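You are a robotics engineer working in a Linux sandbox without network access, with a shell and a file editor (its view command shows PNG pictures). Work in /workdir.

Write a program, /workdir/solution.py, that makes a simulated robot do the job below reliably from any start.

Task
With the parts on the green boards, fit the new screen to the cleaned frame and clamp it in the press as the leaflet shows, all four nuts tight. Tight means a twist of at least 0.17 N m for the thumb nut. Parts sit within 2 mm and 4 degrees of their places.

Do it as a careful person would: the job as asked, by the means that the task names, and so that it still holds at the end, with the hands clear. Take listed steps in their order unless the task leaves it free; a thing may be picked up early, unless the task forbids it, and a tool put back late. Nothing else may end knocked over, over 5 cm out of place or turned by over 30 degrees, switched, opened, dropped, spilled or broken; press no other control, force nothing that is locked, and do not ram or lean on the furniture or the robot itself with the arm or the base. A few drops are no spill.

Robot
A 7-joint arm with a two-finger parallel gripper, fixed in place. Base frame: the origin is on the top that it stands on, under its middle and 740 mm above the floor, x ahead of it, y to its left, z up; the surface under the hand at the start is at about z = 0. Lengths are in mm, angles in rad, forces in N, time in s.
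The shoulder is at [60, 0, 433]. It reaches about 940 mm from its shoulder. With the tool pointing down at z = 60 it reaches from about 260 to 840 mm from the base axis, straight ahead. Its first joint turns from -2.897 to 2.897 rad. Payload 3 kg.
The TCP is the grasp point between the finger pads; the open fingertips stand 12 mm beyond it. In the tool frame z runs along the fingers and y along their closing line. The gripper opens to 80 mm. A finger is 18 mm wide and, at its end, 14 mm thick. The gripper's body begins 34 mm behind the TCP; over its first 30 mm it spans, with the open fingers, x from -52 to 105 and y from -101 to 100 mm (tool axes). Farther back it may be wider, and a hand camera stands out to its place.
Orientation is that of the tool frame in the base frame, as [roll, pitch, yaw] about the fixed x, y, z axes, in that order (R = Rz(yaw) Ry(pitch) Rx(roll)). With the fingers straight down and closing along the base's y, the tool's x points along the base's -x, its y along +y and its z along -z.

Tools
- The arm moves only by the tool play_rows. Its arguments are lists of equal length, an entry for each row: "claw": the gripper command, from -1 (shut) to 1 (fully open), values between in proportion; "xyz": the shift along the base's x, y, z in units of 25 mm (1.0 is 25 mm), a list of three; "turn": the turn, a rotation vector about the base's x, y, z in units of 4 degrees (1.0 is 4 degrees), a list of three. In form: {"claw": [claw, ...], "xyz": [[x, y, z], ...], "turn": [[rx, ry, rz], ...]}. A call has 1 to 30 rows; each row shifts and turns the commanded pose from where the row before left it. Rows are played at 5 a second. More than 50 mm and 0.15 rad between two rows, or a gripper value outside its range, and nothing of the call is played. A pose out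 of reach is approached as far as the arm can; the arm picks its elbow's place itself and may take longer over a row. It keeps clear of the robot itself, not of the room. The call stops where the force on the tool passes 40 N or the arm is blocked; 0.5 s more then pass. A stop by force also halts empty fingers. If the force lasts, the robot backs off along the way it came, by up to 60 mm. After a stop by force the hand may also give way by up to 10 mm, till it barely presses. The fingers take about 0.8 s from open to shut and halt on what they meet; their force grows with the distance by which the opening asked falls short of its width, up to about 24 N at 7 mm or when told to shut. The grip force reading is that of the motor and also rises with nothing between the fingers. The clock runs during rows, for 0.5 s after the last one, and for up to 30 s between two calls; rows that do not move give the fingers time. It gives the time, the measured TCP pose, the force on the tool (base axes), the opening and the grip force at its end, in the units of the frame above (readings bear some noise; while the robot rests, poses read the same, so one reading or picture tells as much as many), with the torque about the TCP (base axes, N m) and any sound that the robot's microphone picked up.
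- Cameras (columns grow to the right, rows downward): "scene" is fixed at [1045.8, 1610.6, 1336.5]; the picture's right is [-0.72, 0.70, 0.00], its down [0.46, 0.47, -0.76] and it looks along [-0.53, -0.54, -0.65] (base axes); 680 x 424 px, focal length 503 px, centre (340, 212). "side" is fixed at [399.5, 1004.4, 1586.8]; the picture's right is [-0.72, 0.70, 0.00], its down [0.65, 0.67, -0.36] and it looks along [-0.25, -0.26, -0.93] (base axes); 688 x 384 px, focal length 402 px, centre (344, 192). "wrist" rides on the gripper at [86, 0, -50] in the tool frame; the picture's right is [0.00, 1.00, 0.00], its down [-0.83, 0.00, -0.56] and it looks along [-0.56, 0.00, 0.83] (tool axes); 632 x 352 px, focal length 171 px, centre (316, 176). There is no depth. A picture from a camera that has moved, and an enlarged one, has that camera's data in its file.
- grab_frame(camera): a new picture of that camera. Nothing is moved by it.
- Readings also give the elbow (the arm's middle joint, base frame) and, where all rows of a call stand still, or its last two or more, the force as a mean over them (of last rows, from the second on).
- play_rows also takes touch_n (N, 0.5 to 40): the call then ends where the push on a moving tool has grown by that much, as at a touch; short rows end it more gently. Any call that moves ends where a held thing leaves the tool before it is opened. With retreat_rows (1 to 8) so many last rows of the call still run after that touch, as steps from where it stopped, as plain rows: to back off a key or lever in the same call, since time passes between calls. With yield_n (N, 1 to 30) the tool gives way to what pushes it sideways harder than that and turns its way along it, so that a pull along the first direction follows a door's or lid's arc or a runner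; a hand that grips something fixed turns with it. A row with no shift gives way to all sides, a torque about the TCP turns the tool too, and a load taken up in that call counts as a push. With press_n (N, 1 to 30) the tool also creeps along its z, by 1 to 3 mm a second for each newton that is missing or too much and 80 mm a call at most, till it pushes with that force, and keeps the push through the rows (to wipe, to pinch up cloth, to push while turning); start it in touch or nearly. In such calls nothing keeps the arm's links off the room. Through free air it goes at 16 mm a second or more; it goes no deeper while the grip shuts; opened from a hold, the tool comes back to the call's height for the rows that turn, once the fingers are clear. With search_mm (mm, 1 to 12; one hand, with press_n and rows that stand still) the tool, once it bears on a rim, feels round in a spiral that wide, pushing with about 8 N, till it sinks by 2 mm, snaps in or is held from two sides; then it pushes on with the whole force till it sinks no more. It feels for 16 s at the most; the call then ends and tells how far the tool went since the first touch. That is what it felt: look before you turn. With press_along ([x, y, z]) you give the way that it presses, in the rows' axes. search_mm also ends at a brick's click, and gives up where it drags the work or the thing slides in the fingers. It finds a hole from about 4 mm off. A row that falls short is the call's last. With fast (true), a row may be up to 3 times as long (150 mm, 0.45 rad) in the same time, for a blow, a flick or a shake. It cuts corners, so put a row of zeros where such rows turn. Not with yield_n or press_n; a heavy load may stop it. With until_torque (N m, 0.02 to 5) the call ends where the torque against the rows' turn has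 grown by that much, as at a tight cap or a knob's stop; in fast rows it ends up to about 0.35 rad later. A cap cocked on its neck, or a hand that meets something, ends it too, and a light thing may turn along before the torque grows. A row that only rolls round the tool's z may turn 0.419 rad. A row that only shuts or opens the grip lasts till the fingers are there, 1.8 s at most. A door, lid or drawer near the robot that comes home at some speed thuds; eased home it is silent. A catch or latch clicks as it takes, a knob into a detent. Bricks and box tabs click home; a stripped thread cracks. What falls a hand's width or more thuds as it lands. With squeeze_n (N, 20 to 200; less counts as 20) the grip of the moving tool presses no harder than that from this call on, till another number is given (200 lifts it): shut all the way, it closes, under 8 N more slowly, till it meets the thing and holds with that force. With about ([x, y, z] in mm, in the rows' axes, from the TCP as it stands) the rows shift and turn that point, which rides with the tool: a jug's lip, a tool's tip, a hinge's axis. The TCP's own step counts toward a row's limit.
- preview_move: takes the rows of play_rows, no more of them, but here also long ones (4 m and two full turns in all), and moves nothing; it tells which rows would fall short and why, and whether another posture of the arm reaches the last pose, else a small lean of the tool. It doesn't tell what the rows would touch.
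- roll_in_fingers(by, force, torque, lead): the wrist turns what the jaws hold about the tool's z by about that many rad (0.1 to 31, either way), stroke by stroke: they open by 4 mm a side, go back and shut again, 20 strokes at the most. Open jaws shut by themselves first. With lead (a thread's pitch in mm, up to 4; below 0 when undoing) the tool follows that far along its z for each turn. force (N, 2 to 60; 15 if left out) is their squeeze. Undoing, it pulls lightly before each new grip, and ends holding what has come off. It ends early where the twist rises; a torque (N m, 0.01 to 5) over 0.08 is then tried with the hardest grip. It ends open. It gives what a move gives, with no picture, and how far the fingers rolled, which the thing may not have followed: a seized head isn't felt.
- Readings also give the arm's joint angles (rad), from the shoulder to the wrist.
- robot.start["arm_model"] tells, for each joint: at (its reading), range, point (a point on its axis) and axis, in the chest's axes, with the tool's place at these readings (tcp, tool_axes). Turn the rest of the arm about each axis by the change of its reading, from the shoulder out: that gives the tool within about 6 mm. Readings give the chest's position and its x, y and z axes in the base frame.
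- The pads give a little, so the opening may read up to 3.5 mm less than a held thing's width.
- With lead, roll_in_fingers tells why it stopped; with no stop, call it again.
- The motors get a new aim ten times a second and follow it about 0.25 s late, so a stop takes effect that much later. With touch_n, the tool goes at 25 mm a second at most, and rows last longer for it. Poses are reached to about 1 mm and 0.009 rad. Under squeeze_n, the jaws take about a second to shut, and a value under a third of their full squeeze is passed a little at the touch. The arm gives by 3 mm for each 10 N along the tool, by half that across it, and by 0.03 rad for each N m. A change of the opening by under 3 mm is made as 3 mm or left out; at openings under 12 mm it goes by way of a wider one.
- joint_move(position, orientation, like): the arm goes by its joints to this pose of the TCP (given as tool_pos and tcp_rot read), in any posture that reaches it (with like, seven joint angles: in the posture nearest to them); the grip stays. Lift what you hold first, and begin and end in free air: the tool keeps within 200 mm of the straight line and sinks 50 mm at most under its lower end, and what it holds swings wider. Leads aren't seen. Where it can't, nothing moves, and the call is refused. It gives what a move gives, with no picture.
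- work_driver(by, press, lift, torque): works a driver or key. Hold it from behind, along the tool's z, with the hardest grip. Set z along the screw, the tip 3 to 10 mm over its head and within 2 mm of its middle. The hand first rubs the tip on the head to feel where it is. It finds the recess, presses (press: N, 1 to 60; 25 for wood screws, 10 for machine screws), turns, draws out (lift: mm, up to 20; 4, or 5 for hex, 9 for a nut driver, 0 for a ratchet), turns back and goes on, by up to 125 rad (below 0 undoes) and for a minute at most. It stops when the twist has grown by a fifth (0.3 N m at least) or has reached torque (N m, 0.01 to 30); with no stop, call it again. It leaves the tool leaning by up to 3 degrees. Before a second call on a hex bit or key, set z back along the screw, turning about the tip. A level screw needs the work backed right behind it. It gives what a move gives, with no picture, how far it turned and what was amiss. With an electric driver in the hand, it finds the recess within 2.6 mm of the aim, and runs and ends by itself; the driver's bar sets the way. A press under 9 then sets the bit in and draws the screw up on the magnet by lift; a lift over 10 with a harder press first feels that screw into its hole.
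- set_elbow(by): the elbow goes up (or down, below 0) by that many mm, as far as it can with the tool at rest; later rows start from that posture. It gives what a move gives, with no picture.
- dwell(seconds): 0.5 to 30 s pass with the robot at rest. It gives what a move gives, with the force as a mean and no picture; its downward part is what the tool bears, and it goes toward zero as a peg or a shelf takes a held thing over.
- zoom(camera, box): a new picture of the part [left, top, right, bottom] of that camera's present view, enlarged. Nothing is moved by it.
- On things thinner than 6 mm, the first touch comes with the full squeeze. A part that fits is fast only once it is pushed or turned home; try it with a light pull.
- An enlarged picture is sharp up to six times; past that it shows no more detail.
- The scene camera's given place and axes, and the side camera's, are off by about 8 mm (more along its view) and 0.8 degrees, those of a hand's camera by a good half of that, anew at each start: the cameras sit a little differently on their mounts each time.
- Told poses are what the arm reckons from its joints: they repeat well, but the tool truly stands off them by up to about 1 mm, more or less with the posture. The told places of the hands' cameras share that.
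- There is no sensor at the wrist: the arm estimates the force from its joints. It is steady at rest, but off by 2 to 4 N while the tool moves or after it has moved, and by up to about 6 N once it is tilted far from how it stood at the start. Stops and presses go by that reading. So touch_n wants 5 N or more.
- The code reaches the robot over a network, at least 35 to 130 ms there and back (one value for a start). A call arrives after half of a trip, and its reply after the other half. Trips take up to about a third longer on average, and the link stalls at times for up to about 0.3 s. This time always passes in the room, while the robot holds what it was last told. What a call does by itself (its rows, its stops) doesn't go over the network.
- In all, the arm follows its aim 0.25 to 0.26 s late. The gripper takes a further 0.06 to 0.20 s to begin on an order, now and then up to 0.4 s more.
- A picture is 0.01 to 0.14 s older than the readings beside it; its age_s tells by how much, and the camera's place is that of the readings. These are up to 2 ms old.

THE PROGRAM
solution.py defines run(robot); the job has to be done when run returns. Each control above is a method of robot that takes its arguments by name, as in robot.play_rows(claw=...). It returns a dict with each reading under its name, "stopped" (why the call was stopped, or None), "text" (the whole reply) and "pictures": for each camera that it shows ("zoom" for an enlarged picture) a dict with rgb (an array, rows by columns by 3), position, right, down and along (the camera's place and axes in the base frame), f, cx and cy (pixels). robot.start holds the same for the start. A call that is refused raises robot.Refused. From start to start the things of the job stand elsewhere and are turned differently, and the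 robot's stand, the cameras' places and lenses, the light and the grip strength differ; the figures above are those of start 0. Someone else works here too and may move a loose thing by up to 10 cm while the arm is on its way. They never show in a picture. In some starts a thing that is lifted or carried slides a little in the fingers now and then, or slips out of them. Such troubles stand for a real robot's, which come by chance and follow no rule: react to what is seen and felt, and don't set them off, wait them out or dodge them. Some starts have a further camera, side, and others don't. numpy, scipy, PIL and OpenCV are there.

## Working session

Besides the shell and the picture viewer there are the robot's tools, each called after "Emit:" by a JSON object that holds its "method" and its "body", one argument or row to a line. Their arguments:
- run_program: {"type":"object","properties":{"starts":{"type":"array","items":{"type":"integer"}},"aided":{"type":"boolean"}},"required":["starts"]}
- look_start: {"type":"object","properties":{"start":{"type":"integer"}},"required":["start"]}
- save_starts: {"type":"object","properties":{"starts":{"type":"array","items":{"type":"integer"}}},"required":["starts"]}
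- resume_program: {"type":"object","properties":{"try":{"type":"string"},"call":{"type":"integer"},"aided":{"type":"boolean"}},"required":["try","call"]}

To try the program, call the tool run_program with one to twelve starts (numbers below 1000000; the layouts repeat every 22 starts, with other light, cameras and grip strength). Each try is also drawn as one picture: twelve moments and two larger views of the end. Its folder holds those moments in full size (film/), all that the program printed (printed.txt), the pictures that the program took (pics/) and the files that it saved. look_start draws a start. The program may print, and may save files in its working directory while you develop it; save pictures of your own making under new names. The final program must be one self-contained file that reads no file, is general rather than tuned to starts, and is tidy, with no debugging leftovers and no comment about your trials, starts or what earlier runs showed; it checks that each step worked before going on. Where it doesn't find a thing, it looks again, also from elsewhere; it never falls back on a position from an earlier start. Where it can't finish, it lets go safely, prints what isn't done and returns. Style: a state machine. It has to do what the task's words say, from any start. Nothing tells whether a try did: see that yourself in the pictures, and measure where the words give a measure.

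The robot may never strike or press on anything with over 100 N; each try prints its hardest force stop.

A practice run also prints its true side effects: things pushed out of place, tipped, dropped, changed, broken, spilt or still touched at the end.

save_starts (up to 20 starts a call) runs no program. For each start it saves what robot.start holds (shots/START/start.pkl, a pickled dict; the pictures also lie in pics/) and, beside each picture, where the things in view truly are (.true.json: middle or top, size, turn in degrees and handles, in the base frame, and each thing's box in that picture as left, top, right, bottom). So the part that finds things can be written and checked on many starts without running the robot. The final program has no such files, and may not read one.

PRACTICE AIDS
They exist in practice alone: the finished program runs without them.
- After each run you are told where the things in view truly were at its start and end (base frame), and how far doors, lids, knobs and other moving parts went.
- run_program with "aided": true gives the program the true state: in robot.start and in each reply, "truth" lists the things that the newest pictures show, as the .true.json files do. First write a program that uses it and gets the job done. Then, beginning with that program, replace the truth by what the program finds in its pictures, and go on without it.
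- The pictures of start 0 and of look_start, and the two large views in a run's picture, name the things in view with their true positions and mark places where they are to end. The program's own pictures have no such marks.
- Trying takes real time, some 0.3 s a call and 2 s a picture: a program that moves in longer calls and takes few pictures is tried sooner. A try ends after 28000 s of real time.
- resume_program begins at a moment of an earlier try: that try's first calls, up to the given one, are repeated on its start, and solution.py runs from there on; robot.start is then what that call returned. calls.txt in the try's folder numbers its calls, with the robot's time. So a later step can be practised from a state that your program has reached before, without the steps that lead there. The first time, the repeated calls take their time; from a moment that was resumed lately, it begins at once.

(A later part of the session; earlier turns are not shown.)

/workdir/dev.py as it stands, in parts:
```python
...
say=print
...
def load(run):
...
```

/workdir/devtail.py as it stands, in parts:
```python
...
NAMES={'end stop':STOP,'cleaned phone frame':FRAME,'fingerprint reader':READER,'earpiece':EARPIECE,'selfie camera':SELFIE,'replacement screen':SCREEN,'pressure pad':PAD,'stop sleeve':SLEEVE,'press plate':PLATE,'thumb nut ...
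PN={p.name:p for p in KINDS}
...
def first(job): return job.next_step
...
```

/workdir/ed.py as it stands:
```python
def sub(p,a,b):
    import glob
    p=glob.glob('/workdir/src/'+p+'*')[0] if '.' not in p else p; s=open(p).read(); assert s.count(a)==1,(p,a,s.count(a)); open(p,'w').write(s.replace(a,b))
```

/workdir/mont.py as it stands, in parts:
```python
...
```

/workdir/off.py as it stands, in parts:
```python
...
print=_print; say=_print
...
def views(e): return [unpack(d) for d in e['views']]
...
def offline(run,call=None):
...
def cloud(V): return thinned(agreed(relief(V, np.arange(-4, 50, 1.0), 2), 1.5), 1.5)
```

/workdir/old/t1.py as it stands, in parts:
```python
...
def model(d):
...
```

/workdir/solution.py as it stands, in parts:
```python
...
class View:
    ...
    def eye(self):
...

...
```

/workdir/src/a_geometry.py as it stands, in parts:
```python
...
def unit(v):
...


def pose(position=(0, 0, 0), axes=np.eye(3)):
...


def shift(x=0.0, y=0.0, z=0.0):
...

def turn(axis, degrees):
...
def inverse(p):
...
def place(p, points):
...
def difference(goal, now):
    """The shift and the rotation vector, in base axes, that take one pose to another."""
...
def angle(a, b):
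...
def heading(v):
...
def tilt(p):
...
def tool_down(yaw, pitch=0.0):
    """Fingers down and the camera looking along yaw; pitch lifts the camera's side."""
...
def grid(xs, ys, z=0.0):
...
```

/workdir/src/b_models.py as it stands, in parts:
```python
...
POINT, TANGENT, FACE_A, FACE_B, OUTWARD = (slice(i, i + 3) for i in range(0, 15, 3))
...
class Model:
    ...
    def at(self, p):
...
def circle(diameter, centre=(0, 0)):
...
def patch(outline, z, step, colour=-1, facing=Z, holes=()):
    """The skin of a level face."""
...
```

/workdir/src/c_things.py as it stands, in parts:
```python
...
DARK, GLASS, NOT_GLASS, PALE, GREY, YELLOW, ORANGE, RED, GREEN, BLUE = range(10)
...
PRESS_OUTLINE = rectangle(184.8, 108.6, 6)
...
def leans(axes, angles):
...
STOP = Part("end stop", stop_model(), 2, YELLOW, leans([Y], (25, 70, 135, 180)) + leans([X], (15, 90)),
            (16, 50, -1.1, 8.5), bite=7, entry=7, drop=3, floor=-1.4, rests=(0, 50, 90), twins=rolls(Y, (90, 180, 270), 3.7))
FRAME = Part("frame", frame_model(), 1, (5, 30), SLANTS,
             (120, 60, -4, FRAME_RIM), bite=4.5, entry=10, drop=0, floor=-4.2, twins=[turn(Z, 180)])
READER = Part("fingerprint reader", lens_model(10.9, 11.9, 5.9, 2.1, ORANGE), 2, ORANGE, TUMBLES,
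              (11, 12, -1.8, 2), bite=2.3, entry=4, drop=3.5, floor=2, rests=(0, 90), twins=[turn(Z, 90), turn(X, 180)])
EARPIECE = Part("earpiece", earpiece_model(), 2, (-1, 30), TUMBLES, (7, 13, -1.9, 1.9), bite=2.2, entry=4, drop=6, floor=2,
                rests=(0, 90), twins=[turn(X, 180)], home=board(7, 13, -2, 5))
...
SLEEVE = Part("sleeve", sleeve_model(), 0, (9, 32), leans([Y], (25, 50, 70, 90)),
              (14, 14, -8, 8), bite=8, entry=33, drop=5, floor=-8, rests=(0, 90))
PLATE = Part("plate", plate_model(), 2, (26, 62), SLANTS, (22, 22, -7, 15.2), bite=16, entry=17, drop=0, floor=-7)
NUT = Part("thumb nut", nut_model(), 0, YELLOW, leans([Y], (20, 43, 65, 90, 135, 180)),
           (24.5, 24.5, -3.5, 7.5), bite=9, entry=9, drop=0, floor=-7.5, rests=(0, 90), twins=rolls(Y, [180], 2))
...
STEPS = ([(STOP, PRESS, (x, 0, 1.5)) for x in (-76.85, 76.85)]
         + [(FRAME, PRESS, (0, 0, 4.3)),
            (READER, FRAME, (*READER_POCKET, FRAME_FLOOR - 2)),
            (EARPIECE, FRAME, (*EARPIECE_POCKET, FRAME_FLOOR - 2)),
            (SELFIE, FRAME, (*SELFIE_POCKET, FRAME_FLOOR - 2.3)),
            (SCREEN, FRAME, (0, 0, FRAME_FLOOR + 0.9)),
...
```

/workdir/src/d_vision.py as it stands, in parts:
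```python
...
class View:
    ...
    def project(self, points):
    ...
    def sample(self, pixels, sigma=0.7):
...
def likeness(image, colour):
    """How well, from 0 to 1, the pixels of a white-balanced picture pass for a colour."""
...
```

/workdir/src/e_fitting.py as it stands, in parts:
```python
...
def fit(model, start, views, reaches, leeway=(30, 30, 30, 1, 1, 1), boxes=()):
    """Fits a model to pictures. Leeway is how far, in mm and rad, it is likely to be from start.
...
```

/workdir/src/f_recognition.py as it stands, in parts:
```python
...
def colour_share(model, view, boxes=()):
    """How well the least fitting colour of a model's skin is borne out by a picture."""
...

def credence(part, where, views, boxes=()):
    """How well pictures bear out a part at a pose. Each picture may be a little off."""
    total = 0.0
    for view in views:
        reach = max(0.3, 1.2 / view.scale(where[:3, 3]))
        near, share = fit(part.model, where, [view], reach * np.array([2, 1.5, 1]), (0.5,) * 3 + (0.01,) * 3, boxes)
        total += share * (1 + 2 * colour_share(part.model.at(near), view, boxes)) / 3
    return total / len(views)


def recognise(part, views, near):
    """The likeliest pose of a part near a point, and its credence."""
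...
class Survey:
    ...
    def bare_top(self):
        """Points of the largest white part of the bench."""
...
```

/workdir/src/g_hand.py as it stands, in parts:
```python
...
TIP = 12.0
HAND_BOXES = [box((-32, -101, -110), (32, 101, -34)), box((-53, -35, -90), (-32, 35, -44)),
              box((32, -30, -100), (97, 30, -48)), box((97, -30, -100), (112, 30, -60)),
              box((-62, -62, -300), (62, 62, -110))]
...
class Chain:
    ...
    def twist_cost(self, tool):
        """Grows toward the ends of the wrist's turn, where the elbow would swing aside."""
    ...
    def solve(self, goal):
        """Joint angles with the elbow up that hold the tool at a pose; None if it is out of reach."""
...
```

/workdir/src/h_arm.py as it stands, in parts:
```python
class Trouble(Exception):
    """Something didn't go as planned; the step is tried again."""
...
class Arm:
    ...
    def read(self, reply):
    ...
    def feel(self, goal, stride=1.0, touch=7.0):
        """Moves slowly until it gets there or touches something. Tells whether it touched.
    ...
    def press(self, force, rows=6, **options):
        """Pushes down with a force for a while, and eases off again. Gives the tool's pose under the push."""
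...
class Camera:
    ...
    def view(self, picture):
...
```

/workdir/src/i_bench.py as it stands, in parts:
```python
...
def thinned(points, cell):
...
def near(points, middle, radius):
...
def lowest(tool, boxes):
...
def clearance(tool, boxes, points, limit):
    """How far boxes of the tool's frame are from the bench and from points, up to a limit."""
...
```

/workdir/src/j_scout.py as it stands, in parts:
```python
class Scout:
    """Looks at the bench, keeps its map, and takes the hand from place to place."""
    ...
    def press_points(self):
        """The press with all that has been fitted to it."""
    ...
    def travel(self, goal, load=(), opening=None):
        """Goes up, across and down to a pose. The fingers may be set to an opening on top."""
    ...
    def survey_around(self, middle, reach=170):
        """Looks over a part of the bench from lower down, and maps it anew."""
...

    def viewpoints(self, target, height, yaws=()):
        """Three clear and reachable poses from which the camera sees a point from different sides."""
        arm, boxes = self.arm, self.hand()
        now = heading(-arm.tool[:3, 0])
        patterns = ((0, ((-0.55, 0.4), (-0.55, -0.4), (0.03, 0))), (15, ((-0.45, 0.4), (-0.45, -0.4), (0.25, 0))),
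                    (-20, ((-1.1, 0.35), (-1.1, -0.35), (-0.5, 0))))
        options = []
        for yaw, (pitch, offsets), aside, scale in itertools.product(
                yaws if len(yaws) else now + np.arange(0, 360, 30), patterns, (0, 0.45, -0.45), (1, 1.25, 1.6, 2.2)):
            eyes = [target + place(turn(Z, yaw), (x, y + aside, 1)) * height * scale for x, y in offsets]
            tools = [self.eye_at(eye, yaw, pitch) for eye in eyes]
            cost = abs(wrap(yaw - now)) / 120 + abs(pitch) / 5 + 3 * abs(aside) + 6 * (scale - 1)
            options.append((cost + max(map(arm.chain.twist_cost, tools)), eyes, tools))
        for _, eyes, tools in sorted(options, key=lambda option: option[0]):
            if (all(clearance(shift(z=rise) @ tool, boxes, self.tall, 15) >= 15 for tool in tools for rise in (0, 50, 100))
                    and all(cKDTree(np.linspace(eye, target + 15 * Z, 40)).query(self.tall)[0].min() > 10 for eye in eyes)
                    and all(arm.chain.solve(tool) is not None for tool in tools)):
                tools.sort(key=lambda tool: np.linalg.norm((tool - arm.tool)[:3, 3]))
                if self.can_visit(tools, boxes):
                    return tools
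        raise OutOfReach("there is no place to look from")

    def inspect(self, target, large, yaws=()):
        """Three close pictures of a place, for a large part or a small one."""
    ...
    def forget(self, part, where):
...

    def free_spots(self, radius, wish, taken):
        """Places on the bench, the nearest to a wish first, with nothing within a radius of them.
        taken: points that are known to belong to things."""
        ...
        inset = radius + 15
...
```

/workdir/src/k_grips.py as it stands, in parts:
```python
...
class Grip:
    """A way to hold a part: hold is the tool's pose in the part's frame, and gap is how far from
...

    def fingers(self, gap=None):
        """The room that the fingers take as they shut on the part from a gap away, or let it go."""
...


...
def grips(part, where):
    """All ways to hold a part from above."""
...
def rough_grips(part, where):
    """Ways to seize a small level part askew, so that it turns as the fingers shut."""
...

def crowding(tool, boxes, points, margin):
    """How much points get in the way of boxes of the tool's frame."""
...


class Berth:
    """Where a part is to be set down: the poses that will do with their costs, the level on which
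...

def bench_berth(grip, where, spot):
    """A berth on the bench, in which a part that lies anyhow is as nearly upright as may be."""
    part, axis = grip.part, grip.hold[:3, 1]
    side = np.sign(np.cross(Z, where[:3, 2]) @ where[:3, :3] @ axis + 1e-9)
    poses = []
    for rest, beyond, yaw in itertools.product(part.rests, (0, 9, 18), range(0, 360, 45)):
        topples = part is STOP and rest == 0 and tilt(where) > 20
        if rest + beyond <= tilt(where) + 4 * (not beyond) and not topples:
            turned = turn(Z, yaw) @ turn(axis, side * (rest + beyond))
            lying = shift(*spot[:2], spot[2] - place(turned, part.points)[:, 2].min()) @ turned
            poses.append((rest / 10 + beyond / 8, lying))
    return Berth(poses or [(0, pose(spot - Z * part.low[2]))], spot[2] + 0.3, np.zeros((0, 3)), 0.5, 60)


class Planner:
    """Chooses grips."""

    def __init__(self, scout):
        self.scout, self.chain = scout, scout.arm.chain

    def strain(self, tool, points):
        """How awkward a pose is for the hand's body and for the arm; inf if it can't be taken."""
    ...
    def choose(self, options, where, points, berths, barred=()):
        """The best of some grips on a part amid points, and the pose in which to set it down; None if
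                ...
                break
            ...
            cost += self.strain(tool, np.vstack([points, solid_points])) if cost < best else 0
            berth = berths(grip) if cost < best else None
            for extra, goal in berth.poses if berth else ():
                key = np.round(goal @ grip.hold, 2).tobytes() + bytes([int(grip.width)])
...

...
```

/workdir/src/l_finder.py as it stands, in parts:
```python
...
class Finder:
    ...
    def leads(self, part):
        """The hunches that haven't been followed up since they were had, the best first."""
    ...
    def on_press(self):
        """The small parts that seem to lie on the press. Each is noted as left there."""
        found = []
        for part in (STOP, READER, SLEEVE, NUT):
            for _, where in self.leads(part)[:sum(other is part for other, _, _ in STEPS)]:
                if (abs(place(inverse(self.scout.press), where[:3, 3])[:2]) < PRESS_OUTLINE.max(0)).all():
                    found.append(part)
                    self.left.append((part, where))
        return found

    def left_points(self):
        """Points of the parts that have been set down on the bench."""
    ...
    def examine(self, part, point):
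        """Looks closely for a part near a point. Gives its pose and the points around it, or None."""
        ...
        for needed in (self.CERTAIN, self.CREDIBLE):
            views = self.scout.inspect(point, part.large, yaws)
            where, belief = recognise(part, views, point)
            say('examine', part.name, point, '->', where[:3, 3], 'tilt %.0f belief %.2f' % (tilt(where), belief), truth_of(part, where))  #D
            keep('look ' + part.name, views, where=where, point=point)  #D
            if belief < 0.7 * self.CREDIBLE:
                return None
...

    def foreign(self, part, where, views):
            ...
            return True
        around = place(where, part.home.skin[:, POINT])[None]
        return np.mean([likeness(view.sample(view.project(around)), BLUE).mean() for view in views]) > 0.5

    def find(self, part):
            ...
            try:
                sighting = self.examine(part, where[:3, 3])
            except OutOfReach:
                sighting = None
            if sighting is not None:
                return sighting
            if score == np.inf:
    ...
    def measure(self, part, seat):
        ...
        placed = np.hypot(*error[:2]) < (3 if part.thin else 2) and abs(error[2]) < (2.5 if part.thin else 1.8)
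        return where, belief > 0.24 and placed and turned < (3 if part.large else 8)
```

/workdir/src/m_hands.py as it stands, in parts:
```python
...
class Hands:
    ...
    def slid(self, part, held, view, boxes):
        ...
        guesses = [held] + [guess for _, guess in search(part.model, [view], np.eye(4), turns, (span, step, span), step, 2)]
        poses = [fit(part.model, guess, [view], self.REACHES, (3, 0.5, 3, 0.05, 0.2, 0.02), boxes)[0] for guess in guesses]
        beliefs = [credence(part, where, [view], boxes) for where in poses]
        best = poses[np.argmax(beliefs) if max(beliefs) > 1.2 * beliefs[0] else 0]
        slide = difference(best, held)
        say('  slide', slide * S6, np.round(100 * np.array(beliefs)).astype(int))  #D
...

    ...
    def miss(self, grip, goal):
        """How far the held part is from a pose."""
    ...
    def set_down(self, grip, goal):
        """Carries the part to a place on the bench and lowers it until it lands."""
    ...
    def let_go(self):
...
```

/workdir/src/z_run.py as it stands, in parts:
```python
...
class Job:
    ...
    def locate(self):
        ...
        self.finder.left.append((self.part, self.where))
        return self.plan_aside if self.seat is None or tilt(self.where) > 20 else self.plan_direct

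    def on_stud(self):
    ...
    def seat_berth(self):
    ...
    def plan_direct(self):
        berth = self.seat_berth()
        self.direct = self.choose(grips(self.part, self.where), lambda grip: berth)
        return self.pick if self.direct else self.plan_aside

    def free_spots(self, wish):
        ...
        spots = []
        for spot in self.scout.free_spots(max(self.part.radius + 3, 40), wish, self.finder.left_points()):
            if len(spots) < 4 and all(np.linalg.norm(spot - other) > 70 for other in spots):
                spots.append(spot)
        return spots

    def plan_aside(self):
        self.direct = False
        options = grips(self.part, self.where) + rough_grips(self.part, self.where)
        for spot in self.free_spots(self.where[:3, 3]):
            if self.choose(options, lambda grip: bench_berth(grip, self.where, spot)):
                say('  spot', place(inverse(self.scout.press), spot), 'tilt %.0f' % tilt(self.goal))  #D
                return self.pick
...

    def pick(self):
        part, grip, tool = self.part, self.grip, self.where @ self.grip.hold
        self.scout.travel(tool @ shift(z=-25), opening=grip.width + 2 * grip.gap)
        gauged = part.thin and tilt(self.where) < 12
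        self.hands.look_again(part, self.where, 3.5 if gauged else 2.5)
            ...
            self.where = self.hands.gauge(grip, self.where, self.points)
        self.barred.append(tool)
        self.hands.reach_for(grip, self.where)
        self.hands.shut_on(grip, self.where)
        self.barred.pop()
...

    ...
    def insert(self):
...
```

View /workdir/v/a.png

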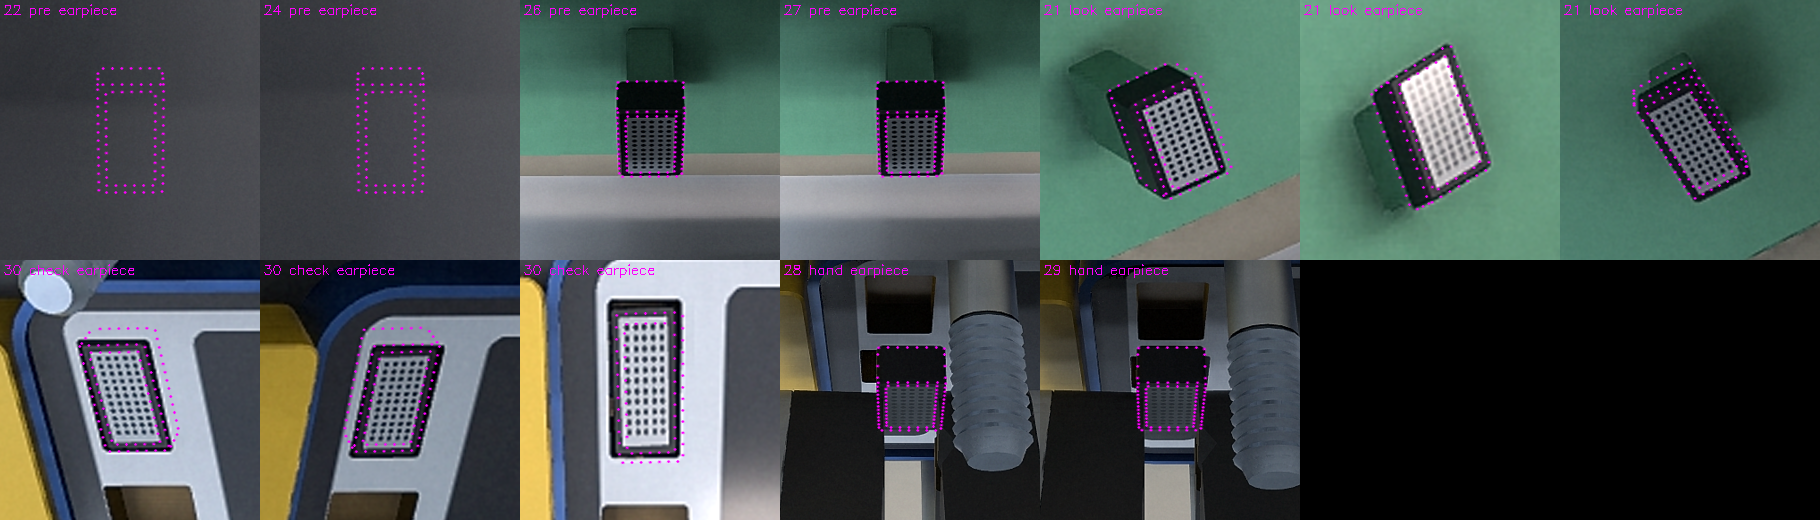

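```bash
cd /workdir; cat > t.py <<'E'
exec(open('off.py').read())
L=load('030_start7')['log']; last=None
for e in L:
    for t in e['truth']:
        if t['name']=='thumb nut' and np.hypot(t['centre'][0]-600,t['centre'][1]-168)<60 and t['centre']!=last: last=t['centre']; print(e['call'],e['tag'],last,t['tilt'])
job,L=offline('030_start9',175); e=L[26]; w,b=recognise(STOP,views(e),e['point']); sc=job.scout; sc.forget(STOP,w)
job.part,job.where,job.points=STOP,w,np.vstack([cloud(views(e)),sc.low]); print(place(inverse(sc.press),w[:3,3]),(inverse(sc.press)@w)[:3,:3],job.free_spots(w[:3,3]))
import collections; n=collections.Counter()
for g in grips(STOP,w):
    t=w@g.hold; lean=round(angle(t[:3,2],-Z)*np.sign(t[:3,2]@w[:3,2])); 
    why='floor' if lowest(t,g.fingers())<.6 else 'strain' if job.planner.strain(t,job.points)==np.inf else 'ok'
    if why=='strain': why+=' low' if lowest(t,HAND_BOXES)<7 else ' tall' if clearance(shift(z=30)@t,HAND_BOXES,sc.tall,8)<8 else ' crowd' if crowding(t,HAND_BOXES,job.points,6)>12 else ' ik'
    n[g.width,lean,round(heading(-t[:3,0])/45)*45,why]+=1
print(sorted(n.items()))
E
python3 t.py | fold -w 220
```

```text
45 survey [634.0, 163.0, 8.0] 0
300 pre end stop [574.0, 164.0, 8.0] 0
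327 look end stop [563.0, 173.0, 8.0] 0
[ -23.2 -116.0   -3.6] [[ 0.0 -0.0 -1.0]
 [ 0.0 -1.0  0.0]
 [-1.0 -0.0 -0.0]] [array([582.3,  20.5,   0.0]), array([701.5, 207.0,   0.0]), array([481.0, 275.3,   0.0]), array([532.0, 326.1,   0.0])]
[((50, -53, -135, 'floor'), 20), ((50, -53, -135, 'strain low'), 30), ((50, -53, -135, 'strain tall'), 4), ((50, -45, -135, 'floor'), 10), ((50, -45, -135, 'strain tall'), 40), ((50, -38, -135, 'floor'), 6), ((50, -38, -
135, 'strain tall'), 48), ((50, -38, 45, 'floor'), 6), ((50, -38, 45, 'strain low'), 48), ((50, -30, -135, 'floor'), 2), ((50, -30, -135, 'strain tall'), 52), ((50, -30, 45, 'floor'), 2), ((50, -30, 45, 'strain tall'), 5
2), ((50, -23, -135, 'strain tall'), 54), ((50, -23, 45, 'strain tall'), 54), ((50, -15, -135, 'strain tall'), 66), ((50, -15, 45, 'strain tall'), 66), ((50, -8, -135, 'strain tall'), 68), ((50, -8, 45, 'strain tall'), 6
8), ((50, 0, -135, 'strain tall'), 70), ((50, 0, 45, 'strain tall'), 70), ((50, 7, -135, 'strain tall'), 68), ((50, 7, 45, 'strain tall'), 68), ((50, 15, -135, 'strain tall'), 66), ((50, 15, 45, 'strain tall'), 66), ((50
, 22, -135, 'strain tall'), 54), ((50, 22, 45, 'strain tall'), 54), ((50, 30, -135, 'floor'), 2), ((50, 30, -135, 'strain tall'), 52), ((50, 30, 45, 'floor'), 2), ((50, 30, 45, 'strain tall'), 52), ((50, 37, -135, 'floor
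'), 6), ((50, 37, -135, 'strain low'), 48), ((50, 37, 45, 'floor'), 6), ((50, 37, 45, 'strain tall'), 48), ((50, 45, 45, 'floor'), 10), ((50, 45, 45, 'strain tall'), 40), ((50, 52, 45, 'floor'), 20), ((50, 52, 45, 'strai
n low'), 30), ((50, 52, 45, 'strain tall'), 4)]
```

```bash
cd /workdir; cat > t.py <<'E'
exec(open('off.py').read())
def cs(part,seat,V):
    boxes=[(seat@shift(z=-1.5),np.array([12,12,2.5]))]
    return np.array([max(colour_share(part.model.at(seat@shift(*p)),v,boxes) for p in grid(*[np.arange(-1.5,1.6,.75)]*2).reshape(-1,3)) for v in V])
np.set_printoptions(precision=2)
for run in sorted(os.listdir('runs')):
    if run<'023' or not os.path.exists(f'runs/{run}/log.pkl'): continue
    for i,e in enumerate(load(run)['log']):
        if e['tag'] in ('check fingerprint reader','check earpiece','check selfie camera','check frame') and 'seat' in e:
            part=PN[e['tag'][6:]]; V=views(e); seat=e['seat']
            if part is FRAME: print(run,i,'EMPTY',[cs(p,e['where']@shift(*q),V) for p,_,q in STEPS[3:6]]); continue
            T=[t for t in e['truth'] if NAMES.get(t['name']) is part]; t=min(T,key=lambda t:np.linalg.norm(t['centre']-seat[:3,3])) if T else None
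            print(run,i,part.name,cs(part,seat,V),t and (t['centre']-seat[:3,3],t['tilt']))
E
python3 t.py
```

```text
024_start5 15 EMPTY [array([0.06, 0.11, 0.00]), array([0.33, 0.34, 0.30], dtype=float32), array([0.67, 0.68, 0.63], dtype=float32)]
024_start5 19 fingerprint reader [0.92 0.82 0.94] (array([ 0.41,  0.33, -0.60]), 0)
025_start17 15 EMPTY [array([0.10, 0.13, 0.00]), array([0.23, 0.33, 0.30], dtype=float32), array([0.68, 0.74, 0.64], dtype=float32)]
025_start5 15 EMPTY [array([0.01, 0.10, 0.00]), array([0.33, 0.36, 0.26], dtype=float32), array([0.63, 0.70, 0.61], dtype=float32)]
025_start5 19 fingerprint reader [0.80 0.83 0.89] (array([-0.52, -0.71, -1.12]), 0)
025_start5 23 earpiece [0.66 0.78 0.78] (array([ 0.05, -0.20, -1.12]), 0)
026_start17 15 EMPTY [array([0.06, 0.16, 0.00]), array([0.26, 0.33, 0.19], dtype=float32), array([0.58, 0.72, 0.58], dtype=float32)]
026_start2 15 EMPTY [array([0.09, 0.04, 0.00]), array([0.34, 0.28, 0.05], dtype=float32), array([0.70, 0.56, 0.55], dtype=float32)]
026_start2 19 fingerprint reader [0.95 0.85 0.92] (array([0.72, 0.20, 1.15]), 25)
026_start5 15 EMPTY [array([0.00, 0.11, 0.00]), array([0.31, 0.39, 0.26], dtype=float32), array([0.59, 0.70, 0.60], dtype=float32)]
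026_start5 19 fingerprint reader [0.87 0.78 0.96] (array([ 0.23,  0.32, -1.03]), 0)
026_start5 23 earpiece [0.70 0.78 0.84] (array([-1.16, -0.22, -0.03]), 35)
026_start5 40 selfie camera [0.94 0.90 0.93] (array([ 0.13, -0.55, -1.73]), 0)
027_start5 7 earpiece [0.74 0.88 1.00] (array([ 0.84,  0.78, -1.03]), 0)
028_start5 6 fingerprint reader [0.82 0.92 0.88] (array([ 0.23,  0.32, -0.01]), 0)
029_start5 6 fingerprint reader [0.80 0.91 0.90] (array([ 1.23,  0.32, -0.04]), 0)
029_start5 11 earpiece [0.78 0.96 0.87] (array([ 0.84,  0.78, -0.39]), 0)
029_start5 18 selfie camera [0.83 0.87 0.79] (array([-0.86,  0.45, -1.11]), 0)
030_start2 15 EMPTY [array([0.08, 0.03, 0.00]), array([0.33, 0.33, 0.11], dtype=float32), array([0.62, 0.65, 0.57], dtype=float32)]
030_start2 20 fingerprint reader [0.86 0.87 0.98] (array([0.19, 1.84, 0.30]), 0)
030_start2 30 earpiece [0.90 0.95 0.56] (array([0.35, 1.02, 0.30]), 0)
030_start2 36 selfie camera [0.95 0.85 0.89] (array([ 0.35,  1.04, -0.40]), 0)
```

```bash
cd /workdir; sed -i 's/^    return np.array(\[max(colour_share.*/    return np.array([max(credence(part,seat@shift(*p),[v],boxes) for p in grid(*[np.arange(-1,1.1,1)]*2).reshape(-1,3)) for v in V])/' t.py; python3 t.py | cut -c1-130
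```

```text
024_start5 15 EMPTY [array([0.15, 0.14, 0.00]), array([0.16, 0.14, 0.15]), array([0.32, 0.31, 0.13])]
024_start5 19 fingerprint reader [0.64 0.40 0.60] (array([ 0.41,  0.33, -0.60]), 0)
025_start17 15 EMPTY [array([0.11, 0.13, 0.00]), array([0.14, 0.16, 0.15]), array([0.22, 0.23, 0.15])]
025_start5 15 EMPTY [array([0.14, 0.16, 0.00]), array([0.14, 0.15, 0.17]), array([0.27, 0.31, 0.12])]
025_start5 19 fingerprint reader [0.65 0.58 0.58] (array([-0.52, -0.71, -1.12]), 0)
025_start5 23 earpiece [0.30 0.37 0.41] (array([ 0.05, -0.20, -1.12]), 0)
026_start17 15 EMPTY [array([0.10, 0.13, 0.00]), array([0.15, 0.16, 0.15]), array([0.21, 0.25, 0.09])]
026_start2 15 EMPTY [array([0.09, 0.09, 0.00]), array([0.16, 0.16, 0.20]), array([0.23, 0.16, 0.11])]
026_start2 19 fingerprint reader [0.30 0.29 0.31] (array([0.72, 0.20, 1.15]), 25)
026_start5 15 EMPTY [array([0.15, 0.16, 0.00]), array([0.16, 0.14, 0.16]), array([0.28, 0.32, 0.13])]
026_start5 19 fingerprint reader [0.55 0.51 0.67] (array([ 0.23,  0.32, -1.03]), 0)
026_start5 23 earpiece [0.29 0.24 0.39] (array([-1.16, -0.22, -0.03]), 35)
026_start5 40 selfie camera [0.58 0.54 0.40] (array([ 0.13, -0.55, -1.73]), 0)
027_start5 7 earpiece [0.35 0.34 0.39] (array([ 0.84,  0.78, -1.03]), 0)
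028_start5 6 fingerprint reader [0.54 0.59 0.31] (array([ 0.23,  0.32, -0.01]), 0)
029_start5 6 fingerprint reader [0.44 0.64 0.60] (array([ 1.23,  0.32, -0.04]), 0)
029_start5 11 earpiece [0.40 0.42 0.45] (array([ 0.84,  0.78, -0.39]), 0)
029_start5 18 selfie camera [0.48 0.71 0.26] (array([-0.86,  0.45, -1.11]), 0)
030_start2 15 EMPTY [array([0.10, 0.08, 0.00]), array([0.14, 0.13, 0.19]), array([0.21, 0.22, 0.13])]
030_start2 20 fingerprint reader [0.64 0.56 0.46] (array([0.19, 1.84, 0.30]), 0)
030_start2 30 earpiece [0.23 0.29 0.39] (array([0.35, 1.02, 0.30]), 0)
030_start2 36 selfie camera [0.53 0.53 0.64] (array([ 0.35,  1.04, -0.40]), 0)
```

```bash
cd /workdir; python3 - <<'E'
from ed import sub
# --- colour helper, earpiece check
sub('f_','''def credence(part,''','''def colour_at(points, views, colour):
    return np.mean([likeness(view.sample(view.project(points)[None]), colour).mean() for view in views])


def credence(part,''')
sub('l_','''        around = place(where, part.home.skin[:, POINT])[None]
        return np.mean([likeness(view.sample(view.project(around)), BLUE).mean() for view in views]) > 0.5
''','''        return colour_at(place(where, part.home.skin[:, POINT]), views, BLUE) > 0.5
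''')
sub('l_','''        return where, belief > 0.24 and placed and''','''        grille = part is EARPIECE and colour_at(place(where, grid((-1, 0, 1), range(-4, 5), 1.9).reshape(-1, 3)), views, PALE) > 0.5
        return where, (belief > 0.24 or grille) and placed and''')
# --- on_press confirms what it finds
sub('l_','''        """The small parts that seem to lie on the press. Each is noted as left there."""
        found = []
        for part in (STOP, READER, SLEEVE, NUT):
            for _, where in self.leads(part)[:sum(other is part for other, _, _ in STEPS)]:
                if (abs(place(inverse(self.scout.press), where[:3, 3])[:2]) < PRESS_OUTLINE.max(0)).all():
                    found.append(part)
                    self.left.append((part, where))
        return found
''','''        """The small parts that lie loose on the press. Each is noted as left there."""
        def on_top(where):
            return (abs(place(inverse(self.scout.press), where[:3, 3])[:2]) < PRESS_OUTLINE.max(0)).all() and where[2, 3] > 11

        found = []
        for part in (STOP, READER, SLEEVE, NUT):
            count = sum(other is part for other, _, _ in STEPS[len(self.scout.fitted):])
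            for _, where in self.leads(part)[:count]:
                sighting = self.examine(part, where[:3, 3]) if on_top(where) else None
                if sighting is not None and on_top(sighting[0]):
                    found.insert(0, part)
                    self.left.insert(0, (part, sighting[0]))
        return found
''')
sub('l_','''            views = self.scout.inspect(point, part.large, yaws)
''','''            try:
                views = self.scout.inspect(point, part.large, yaws)
            except OutOfReach:
                return None
''')
sub('l_','''            try:
                sighting = self.examine(part, where[:3, 3])
            except OutOfReach:
                sighting = None
''','''            sighting = self.examine(part, where[:3, 3])
''')
# --- free spots
s=open('src/j_scout.py').read(); a=s.index('    def free_spots(')
s=s[:a]+'''    def note_obstacle(self, point):
        """Puts something that was felt near a point on the map."""
        self.low = np.vstack([self.low, patch(circle(40, point[:2]), 12, 4).skin[:, POINT]])

    def free_spots(self, part, wish, taken):
        """Level poses on the bench with room for a part, the handiest and the nearest to a wish first.
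        taken: points that are known to belong to things."""
        extents = [np.percentile(place(inverse(self.press), points), (2, 98), axis=0)
                   for points in (self.surveys[0].bare_top(), self.low[abs(self.low[:, 2]) < 4])]
        low, high = np.min(extents, (0, 1))[:2], np.max(extents, (0, 1))[:2]
        middles = grid(*(np.arange(a, b, 12) for a, b in zip(low, high)), -self.press[2, 3]).reshape(-1, 3)
        away = np.hypot(*(place(self.press, middles) - self.arm.chain.shoulder)[:, :2].T)
        middles, away = middles[(away > 330) & (away < 740)], away[(away > 330) & (away < 740)]
        solid_points = np.vstack([self.low[self.low[:, 2] > 2.5], self.press_points(), self.tall, taken])
        things, marks, tall = (cKDTree(place(inverse(self.press), points)[:, :2]) for points in (solid_points, self.low, self.tall))
        cost = np.linalg.norm(place(self.press, middles) - wish, axis=1) + 2 * np.maximum(abs(away - 540) - 80, 0)
        cost += 5 * np.maximum(140 - tall.query(middles[:, :2])[0], 0) + 4 * np.maximum(30 - marks.query(middles[:, :2])[0], 0)
        if part.large:
            footprint, margin = grid(*np.linspace(part.low, part.high, 13).T[:2]).reshape(-1, 3), 9
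        else:
            footprint, margin = np.zeros((1, 3)), part.radius + 12
        spots = []
        for turned in leans([Z], range(0, 180, 30) if part.large else [0]):
            covered = (middles[:, None] + place(turned, footprint))[..., :2]
            room = things.query(covered, distance_upper_bound=margin + 30)[0].min(1) - margin
            inside = np.minimum(covered - low, high - covered).min((1, 2)) - (0 if part.large else 50)
            total = cost + 5 * np.maximum(30 - room, 0) + 2 * np.maximum(30 - inside, 0)
            spots += [(total[i], self.press @ shift(*middles[i]) @ turned) for i in np.flatnonzero((room > 0) & (inside > 0))]
        return [spot for _, spot in sorted(spots, key=lambda spot: spot[0])]
'''
open('src/j_scout.py','w').write(s)
sub('j_','''                    and all(cKDTree(np.linspace(eye, target + 15 * Z, 40)).query(self.tall)[0].min() > 10 for eye in eyes)
''','''                    and all(self.in_sight(target + 15 * Z, eye, 10) for eye in eyes)
''')
sub('j_','''    def viewpoints(self,''','''    def in_sight(self, point, eye, margin):
        """Whether the line of sight to a point passes the tall things by a margin."""
        tall = near(self.tall, point, np.linalg.norm(eye - point) + margin)
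        return cKDTree(np.linspace(eye, point, 40)).query(tall)[0].min(initial=np.inf) > margin

    def viewpoints(self,''')
# --- grips
sub('k_','''def crowding(''','''def side_grips(part, where):
    """Ways to hold a small part that lies on its side by its top and its bottom, to carry it as it lies."""
    found = []
    if not part.large and not part.tiny and abs(tilt(where) - 90) < 25:
        bottom, top = part.body[2] if part is STOP else part.low[2], part.body[3]
        tips = shift(*place(where, (0, 0, (bottom + top) / 2)) - 0.1 * part.body[0] * Z)
        for yaw, pitch in itertools.product((90, -90), (0, 16, -16, 30, -30)):
            tool = tips @ tool_down(heading(where[:3, 2]) + yaw, pitch) @ shift(z=-TIP)
            found += [Grip(part, inverse(where) @ tool, top - bottom, gap, 4 + abs(pitch) / 25 - gap / 2) for gap in (4, 2)]
    return found


def crowding(''')
s=open('src/k_grips.py').read(); a=s.index('def bench_berth('); b=s.index('class Planner')
s=s[:a]+'''def bench_berth(grip, where, spot):
    """A berth on the bench, in which a part that lies anyhow is as nearly upright as may be. One that
    stays on its side should have its top toward the robot, from where it is easiest to right."""
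    part, axis = grip.part, grip.hold[:3, 1]
    side = np.sign(np.cross(Z, where[:3, 2]) @ where[:3, :3] @ axis + 1e-9)
    if abs(axis[2]) > 0.7:
        attitudes = [(90, 0, pose(axes=where[:3, :3]))]
    else:
        rests = part.rests[1:] if part is STOP and tilt(where) > 20 else part.rests
        attitudes = [(rest, beyond, turn(axis, side * (rest + beyond))) for rest in rests for beyond in (0, 9, 18)
                     if rest + beyond <= tilt(where) + 4 * (not beyond)] or [(0, 0, np.eye(4))]
    poses = []
    for (rest, beyond, attitude), yaw in itertools.product(attitudes, range(0, 360, 180 if part.large else 45)):
        lying = spot @ turn(Z, yaw) @ shift(z=-place(attitude, part.points)[:, 2].min()) @ attitude
        poses.append((rest / 4 + beyond / 8 + 1.5 * bool(rest) * (1 + unit(spot[:2, 3]) @ lying[:2, 2]), lying))
    return Berth(poses, spot[2, 3] + 0.3, np.zeros((0, 3)), 0.5, 60)


'''+s[b:]
open('src/k_grips.py','w').write(s)
sub('k_','''            berth = berths(grip) if cost < best else None
''','''            eye = place(tool @ shift(z=-25), self.scout.camera.mount[:3, 3])
            berth = berths(grip) if cost < best and self.scout.in_sight(where[:3, 3], eye, 5) else None
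''')
# --- slides
sub('m_','''        poses = [fit(part.model, guess, [view], self.REACHES, (3, 0.5, 3, 0.05, 0.2, 0.02), boxes)[0] for guess in guesses]
        beliefs = [credence(part, where, [view], boxes) for where in poses]
        best = poses[np.argmax(beliefs) if max(beliefs) > 1.2 * beliefs[0] else 0]
''','''        fits = [fit(part.model, guess, [view], self.REACHES, (3, 0.5, 3, 0.05, 0.2, 0.02), boxes) for guess in guesses]
        beliefs = [share * (share + credence(part, where, [view], boxes)) for where, share in fits]
        best = fits[np.argmax(beliefs) if max(beliefs) > 1.4 * beliefs[0] else 0][0]
''')
# --- job
sub('z_','''        return self.plan_aside if self.seat is None or tilt(self.where) > 20 else self.plan_direct
''','''        leaning = tilt(self.where) > (60 if self.part is STOP else 20)
        return self.plan_aside if self.seat is None or leaning else self.plan_direct
''')
sub('z_','''        berth = self.seat_berth()
        self.direct = self.choose(grips(self.part, self.where), lambda grip: berth)
''','''        berth, options = self.seat_berth(), grips(self.part, self.where)
        if self.part is NUT:
            options = [grip for grip in options if grip.coaxial()]
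        self.direct = self.choose(options, lambda grip: berth)
''')
sub('k_','''    def fingers(self, gap=None):''','''    def coaxial(self):
        return self.hold[2, 2] < -0.999 and np.hypot(*self.hold[:2, 3]) < 0.5

    def fingers(self, gap=None):''')
sub('z_','''        for spot in self.scout.free_spots(max(self.part.radius + 3, 40), wish, self.finder.left_points()):
            if len(spots) < 4 and all(np.linalg.norm(spot - other) > 70 for other in spots):
                spots.append(spot)
''','''        for spot in self.scout.free_spots(self.part, wish, self.finder.left_points()):
            if len(spots) < 5 and all(np.linalg.norm(difference(spot, other) * (1, 1, 1, 0, 0, 80)) > 70 for other in spots):
                spots.append(spot)
''')
sub('z_','''        options = grips(self.part, self.where) + rough_grips(self.part, self.where)
''','''        options = sum((kind(self.part, self.where) for kind in (grips, rough_grips, side_grips)), [])
''')
sub('z_','place(inverse(self.scout.press), spot), ','place(inverse(self.scout.press), spot[:3, 3]), ')
sub('z_','''        self.scout.travel(tool @ shift(z=-25), opening=grip.width + 2 * grip.gap)
        gauged''','''        self.barred.append(tool)
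        self.scout.travel(tool @ shift(z=-25), opening=grip.width + 2 * grip.gap)
        gauged''')
sub('z_','''        self.barred.append(tool)
        self.hands.reach_for''','''        self.hands.reach_for''')
E
sed -n '/def after(/,/def map_bench/p;/def set_aside/,/def press_home/p' src/z_run.py
```

```text
    def after(self, trouble):
        """The state that deals with a trouble."""
        self.tries += 4 if isinstance(trouble, Blocked) else 1
        if self.tries > self.TRIES:
            return self.give_up
        if isinstance(trouble, Dropped):
            return self.after_drop
        return self.put_aside if self.arm.holding else self.back_off

    def map_bench(self):
    def set_aside(self):
        self.hands.set_down(self.grip, self.goal)
        self.hands.let_go()
        self.finder.left.append((self.part, self.goal))
        if self.seat is not None:
            self.tries += 1
            return self.locate if self.tries <= self.TRIES else self.give_up
        self.in_the_way.pop(0)
        if self.part.large:
            self.scout.survey_around(self.where[:3, 3])
        return self.next_step

    def put_aside(self):
        """Finds a place on the bench for a part that couldn't be fitted."""
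        self.arm.rise(20, 10)
        self.direct = False
        for spot in self.free_spots(self.arm.tool[:3, 3]):
            berth = bench_berth(self.grip, self.where, spot)
            cost, self.goal = min(((cost + self.planner.awkwardness(self.grip, goal @ self.grip.hold, berth), goal)
                                   for cost, goal in berth.poses), key=lambda option: option[0])
            if cost < np.inf:
                return self.set_aside
        return self.give_up

    def insert(self):
        self.hands.insert(self.grip, self.goal, self.seat_berth())
        if self.part is NUT:
            return self.screw_down
        self.hands.let_go()
        self.finder.left.append((self.part, self.goal))
        return self.press_home if self.part.thin else self.check

    def press_home(self):
```

```bash
cd /workdir; python3 - <<'E'
from ed import sub
sub('z_','''        self.hands.set_down(self.grip, self.goal)
        self.hands.let_go()
        self.finder.left.append((self.part, self.goal))
        if self.seat is not None:
            self.tries += 1
            return self.locate if self.tries <= self.TRIES else self.give_up
        self.in_the_way.pop(0)
        if self.part.large:
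            self.scout.survey_around(self.where[:3, 3])
        return self.next_step
''','''        self.hands.set_down(self.grip, self.goal)
        self.hands.let_go()
        self.finder.left.append((self.part, self.goal))
        if self.seat is None:
            self.in_the_way.pop(0)
            if self.part.large:
                self.scout.survey_around(self.where[:3, 3])
            return self.next_step
        self.tries += 1
        return self.give_up if self.tries > self.TRIES else self.look_over_press if self.refused else self.locate

    def look_over_press(self):
        """Looks for what may have kept a part out of its place."""
        self.refused = False
        self.scout.survey_around(self.scout.press[:3, 3])
        self.in_the_way = self.finder.on_press()
        return self.next_step if self.in_the_way else self.locate
''')
sub('z_','''        self.hands.insert(self.grip, self.goal, self.seat_berth())
''','''        try:
            self.hands.insert(self.grip, self.goal, self.seat_berth())
        except Obstructed:
            self.refused = True
            raise
''')
sub('z_','''        self.direct, self.barred, self.tries, self.tightened = False, [], 0, 0
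''','''        self.direct = self.refused = False
        self.barred, self.tries, self.tightened = [], 0, 0
''')
sub('z_','''        self.barred, self.tries = [], 0
''','''        self.barred = []
''')
sub('z_','''        self.tightened += again
        return self.next_step if again else self.check
''','''        if again:
            self.tightened, self.tries = self.tightened + 1, 0
        return self.next_step if again else self.check
''')
sub('z_','''        self.scout.fitted.append((self.part, self.goal))
''','''        self.scout.fitted.append((self.part, self.goal))
        self.tries = 0
''')
sub('z_','TRIES = 12','TRIES = 16')
sub('h_','''class OutOfReach(''','''class Obstructed(Trouble):
    """The held part has landed on something short of its place."""


class OutOfReach(''')
sub('j_','''raise Trouble("something is in the way")''','''raise Obstructed("something is in the way")''')
sub('m_','''raise Trouble(f"the {part.name} doesn't go into its place")''','''raise Obstructed(f"the {part.name} doesn't go into its place")''')
sub('m_','''        self.scout.travel(shift(z=10) @ goal @ grip.hold, grip.load())
        self.arm.feel(shift(z=-2) @ goal @ grip.hold, 1.0, 6.0)
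        say('  down', self.miss(grip, goal), self.arm.force)  #D
''','''        try:
            self.scout.travel(shift(z=10) @ goal @ grip.hold, grip.load())
            self.arm.feel(shift(z=-2) @ goal @ grip.hold, 1.0, 6.0)
            say('  down', self.miss(grip, goal), self.arm.force)  #D
            if self.miss(grip, goal)[2] > 7:
                raise Obstructed("something lies there")
        except Obstructed:
            self.scout.note_obstacle(goal[:3, 3])
            raise
''')
E
cat > dry.py <<'E'


def _direct(self):
    nxt = _pd(self)
    if not self.direct: return nxt
    say('  DRY ready', self.part.name); self.finder.left.pop(); self.finder.strangers.append((self.part, self.where))
    self.scout.low = np.vstack([self.scout.low, thinned(place(self.where, self.part.points), 2)])
    if self.part is FRAME: self.scout.frame = self.goal
    self.scout.fitted.append((self.part, self.goal)); self.tries = 0
    return None if len(self.scout.fitted) == len(STEPS) else self.next_step
_pd = Job.plan_direct; Job.plan_direct = _direct
_pp = Scout.press_points
E
cat > t.py <<'E'
exec(open('off.py').read())
for run,call,i in (('030_start1',72,1),('030_start11',64,1),('030_start7',62,1)):
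    job,L=offline(run,call); e=L[i]; w=e['where']; t0=time.process_time()
    job.scout.forget(PLATE,w); job.part,job.where,job.points=PLATE,w,np.vstack([cloud(views(e)),job.scout.low]); 
    print([(place(inverse(job.scout.press),s[:3,3]),round(heading((inverse(job.scout.press)@s)[:3,0]))) for s in job.free_spots(w[:3,3])],time.process_time()-t0)
    try: print(job.plan_aside().__name__,time.process_time()-t0)
    except Trouble as x: print(x)
for run,call,i in (('030_start9',175,26),('030_start9',175,15),('030_start7',222,14),('030_start7',222,17)):
    job,L=offline(run,call); e=L[i]; w,b=recognise(STOP,views(e),e['point']); sc=job.scout; sc.forget(STOP,w); t0=time.process_time()
    job.part,job.where,job.points,job.seat=STOP,w,np.vstack([cloud(views(e)),sc.low]),sc.press@shift(76.85,0,1.5)
    try: print(tilt(w),(job.plan_aside if tilt(w)>60 else job.plan_direct)().__name__,job.direct,time.process_time()-t0)
    except Trouble as x: print(x)
E
python3 t.py
```

```text
[(array([-108.8,  319.5,  -12.5]), 0), (array([-12.8, 319.5, -12.5]), 0), (array([-84.8, 283.5, -12.5]), 150), (array([-60.8, 283.5, -12.5]), 60), (array([-180.8,  319.5,  -12.5]), 0)] 3.221714284999999
plan plate cost 0.0 w 22 gap 4 [-0.0  0.0 11.2] lean 0 0
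  spot [-108.8  319.5  -12.5] tilt 0
pick 6.173894254
[(array([ 90.2, 303.5, -12.0]), 0), (array([ 42.2, 267.5, -12.0]), 30), (array([ 42.2, 303.5, -12.0]), 90), (array([  6.2, 231.5, -12.0]), 90), (array([ 30.2, 267.5, -12.0]), 150)] 3.6203251220000006
plan plate cost 3.3 w 22 gap 4 [-2.6  1.8 10.7] lean 20 26
  spot [ 90.2 303.5 -12.0] tilt 0
pick 198.843158719
[(array([ 43.6, 243.8, -12.5]), 30), (array([ 31.6, 255.8, -12.5]), 120), (array([ -4.4, 279.8, -12.5]), 0), (array([-28.4, 267.8, -12.5]), 150), (array([ -4.4, 279.8, -12.5]), 60)] 3.568488940000009
plan plate cost 0.1 w 22 gap 4 [ 0.0 -0.0 11.2] lean 2 0
  spot [ 43.6 243.8 -12.5] tilt 0
pick 6.886237604999991
plan end stop cost 26.0 w 9.6 gap 4 [-10.4  -0.0   3.7] lean 0 0
  spot [-25.9 164.9 -12.6] tilt 90
90.0330695653331 pick False 7.936681104000002
plan end stop cost 19.7 w 50 gap 4 [-8.8  0.0 -0.3] lean 0 22
  spot [-25.9 164.9 -12.6] tilt 68
89.97476587292199 pick False 21.569989246999967
plan end stop cost 17.3 w 50 gap 4 [-10.5   0.0   2.4] lean 15 25
  spot [-76.5  99.8 -12.5] tilt 50
89.99712976173218 pick False 28.790887284999997
50.00462710223688 plan_aside False 11.447566336000023
```

```bash
cd /workdir; python3 - <<'E'
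from ed import sub
sub('k_','for rest in rests for beyond in (0, 9, 18)\n','for rest in rests\n                     for beyond in ((0, 5) if rest else (0, 9, 18))')
sub('k_','''(0, 9, 18))                     if rest''','''(0, 9, 18)) if rest''')
sub('k_','''        self.scout, self.chain = scout, scout.arm.chain

    def strain(self, tool, points):
        """How awkward a pose is for the hand's body and for the arm; inf if it can't be taken."""
        if lowest(tool, HAND_BOXES) < 7 or clearance(shift(z=30) @ tool, HAND_BOXES, self.scout.tall, 8) < 8:
            return np.inf
        crowded = crowding(tool, HAND_BOXES, points, 6)
        if crowded > 12:
            return np.inf
        postures = [self.chain.solve(shift(z=rise) @ tool) for rise in (0, 50)]
        if any(joints is None for joints in postures):
            return np.inf
        wrist = max(abs(joints[4]) for joints in postures)
        return crowded / 4 + 2 * max(wrist - 1, 0) + self.chain.twist_cost(tool) / 2
''','''        self.scout, self.chain = scout, scout.arm.chain
        self.stretches = {}

    def stretch(self, tool):
        """How awkward it is for the arm to come down to about a pose; inf if it can't."""
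        key = tuple(np.round(np.r_[tool[:3, 3] / 10, 30 * tool[:3, 0], 30 * tool[:3, 2]]))
        if key not in self.stretches:
            postures = (self.chain.solve(shift(z=rise) @ tool) for rise in (0, 50))
            wrist = max(np.inf if joints is None else abs(joints[4]) for joints in postures)
            self.stretches[key] = 2 * max(wrist - 1, 0) + self.chain.twist_cost(tool) / 2
        return self.stretches[key]

    def strain(self, tool, points):
        """How awkward a pose is for the hand's body and for the arm; inf if it can't be taken."""
        if lowest(tool, HAND_BOXES) < 7 or self.stretch(tool) == np.inf:
            return np.inf
        if clearance(shift(z=30) @ tool, HAND_BOXES, near(self.scout.tall, tool[:3, 3], 330), 8) < 8:
            return np.inf
        crowded = crowding(tool, HAND_BOXES, points, 6)
        return np.inf if crowded > 12 else crowded / 4 + self.stretch(tool)
''')
E
cat > t2.py <<'E'
exec(open('off.py').read())
import cProfile,pstats
pr=cProfile.Profile(); pr.enable()
job,L=offline('030_start11',64); e=L[1]; w=e['where']; t0=time.process_time()
job.scout.forget(PLATE,w); job.part,job.where,job.points=PLATE,w,np.vstack([cloud(views(e)),job.scout.low]); print(job.plan_aside().__name__,time.process_time()-t0)
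job,L=offline('030_start7',222); e=L[14]; w,b=recognise(STOP,views(e),e['point']); sc=job.scout; sc.forget(STOP,w); t0=time.process_time()
job.part,job.where,job.points,job.seat=STOP,w,np.vstack([cloud(views(e)),sc.low]),sc.press@shift(76.85,0,1.5); print(job.plan_aside().__name__,time.process_time()-t0)
pr.disable(); pstats.Stats(pr).sort_stats('cumtime').print_stats(22)
E
python3 t2.py | cut -c1-150
```

```text
plan plate cost 3.3 w 22 gap 4 [-2.6  1.8 10.7] lean 20 26
  spot [ 90.2 303.5 -12.0] tilt 0
pick 50.875838588
plan end stop cost 17.3 w 50 gap 4 [-10.5   0.0   2.4] lean 15 25
  spot [-76.5  99.8 -12.5] tilt 50
pick 19.419070226000002
         32946901 function calls (32946849 primitive calls) in 100.518 seconds

   Ordered by: cumulative time
   List reduced from 477 to 22 due to restriction <22>

   ncalls  tottime  percall  cumtime  percall filename:lineno(function)
        2    0.000    0.000   68.339   34.169 /workdir/src/z_run.py:117(plan_aside)
        2    0.000    0.000   65.029   32.515 /workdir/src/z_run.py:87(choose)
        2    0.513    0.257   64.005   32.003 /workdir/src/k_grips.py:166(choose)
     8512    0.077    0.000   46.125    0.005 /workdir/src/k_grips.py:148(strain)
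     9457    0.284    0.000   40.350    0.004 /workdir/src/k_grips.py:139(stretch)
    14351    0.015    0.000   39.218    0.003 {built-in method builtins.max}
     3393    0.013    0.000   39.201    0.012 /workdir/src/k_grips.py:144(<genexpr>)
     3393    0.031    0.000   39.188    0.012 /workdir/src/k_grips.py:143(<genexpr>)
     2262    2.786    0.001   39.129    0.017 /workdir/src/g_hand.py:70(solve)
        6    5.547    0.924   28.523    4.754 /workdir/src/d_vision.py:98(relief)
        2    0.002    0.001   26.820   13.410 <string>:16(offline)
        2    0.000    0.000   26.532   13.266 devtail.py:58(restore)
        4    0.004    0.001   26.423    6.606 /workdir/src/f_recognition.py:65(__init__)
    69880    6.061    0.000   18.490    0.000 /workdir/src/g_hand.py:43(forward)
     9048   13.827    0.002   13.827    0.002 {warpPerspective}
    70599    3.559    0.000   12.312    0.000 /workdir/src/a_geometry.py:51(difference)
    80902    1.743    0.000    8.155    0.000 /workdir/src/b_models.py:56(distance_to)
    11874    2.041    0.000    7.826    0.001 /workdir/src/i_bench.py:72(clearance)
    10749    0.522    0.000    6.866    0.001 /workdir/src/k_grips.py:98(crowding)
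      962    0.043    0.000    5.900    0.006 /workdir/src/k_grips.py:220(awkwardness)
   904859    5.621    0.000    5.621    0.000 {method 'reduce' of 'numpy.ufunc' objects}
```

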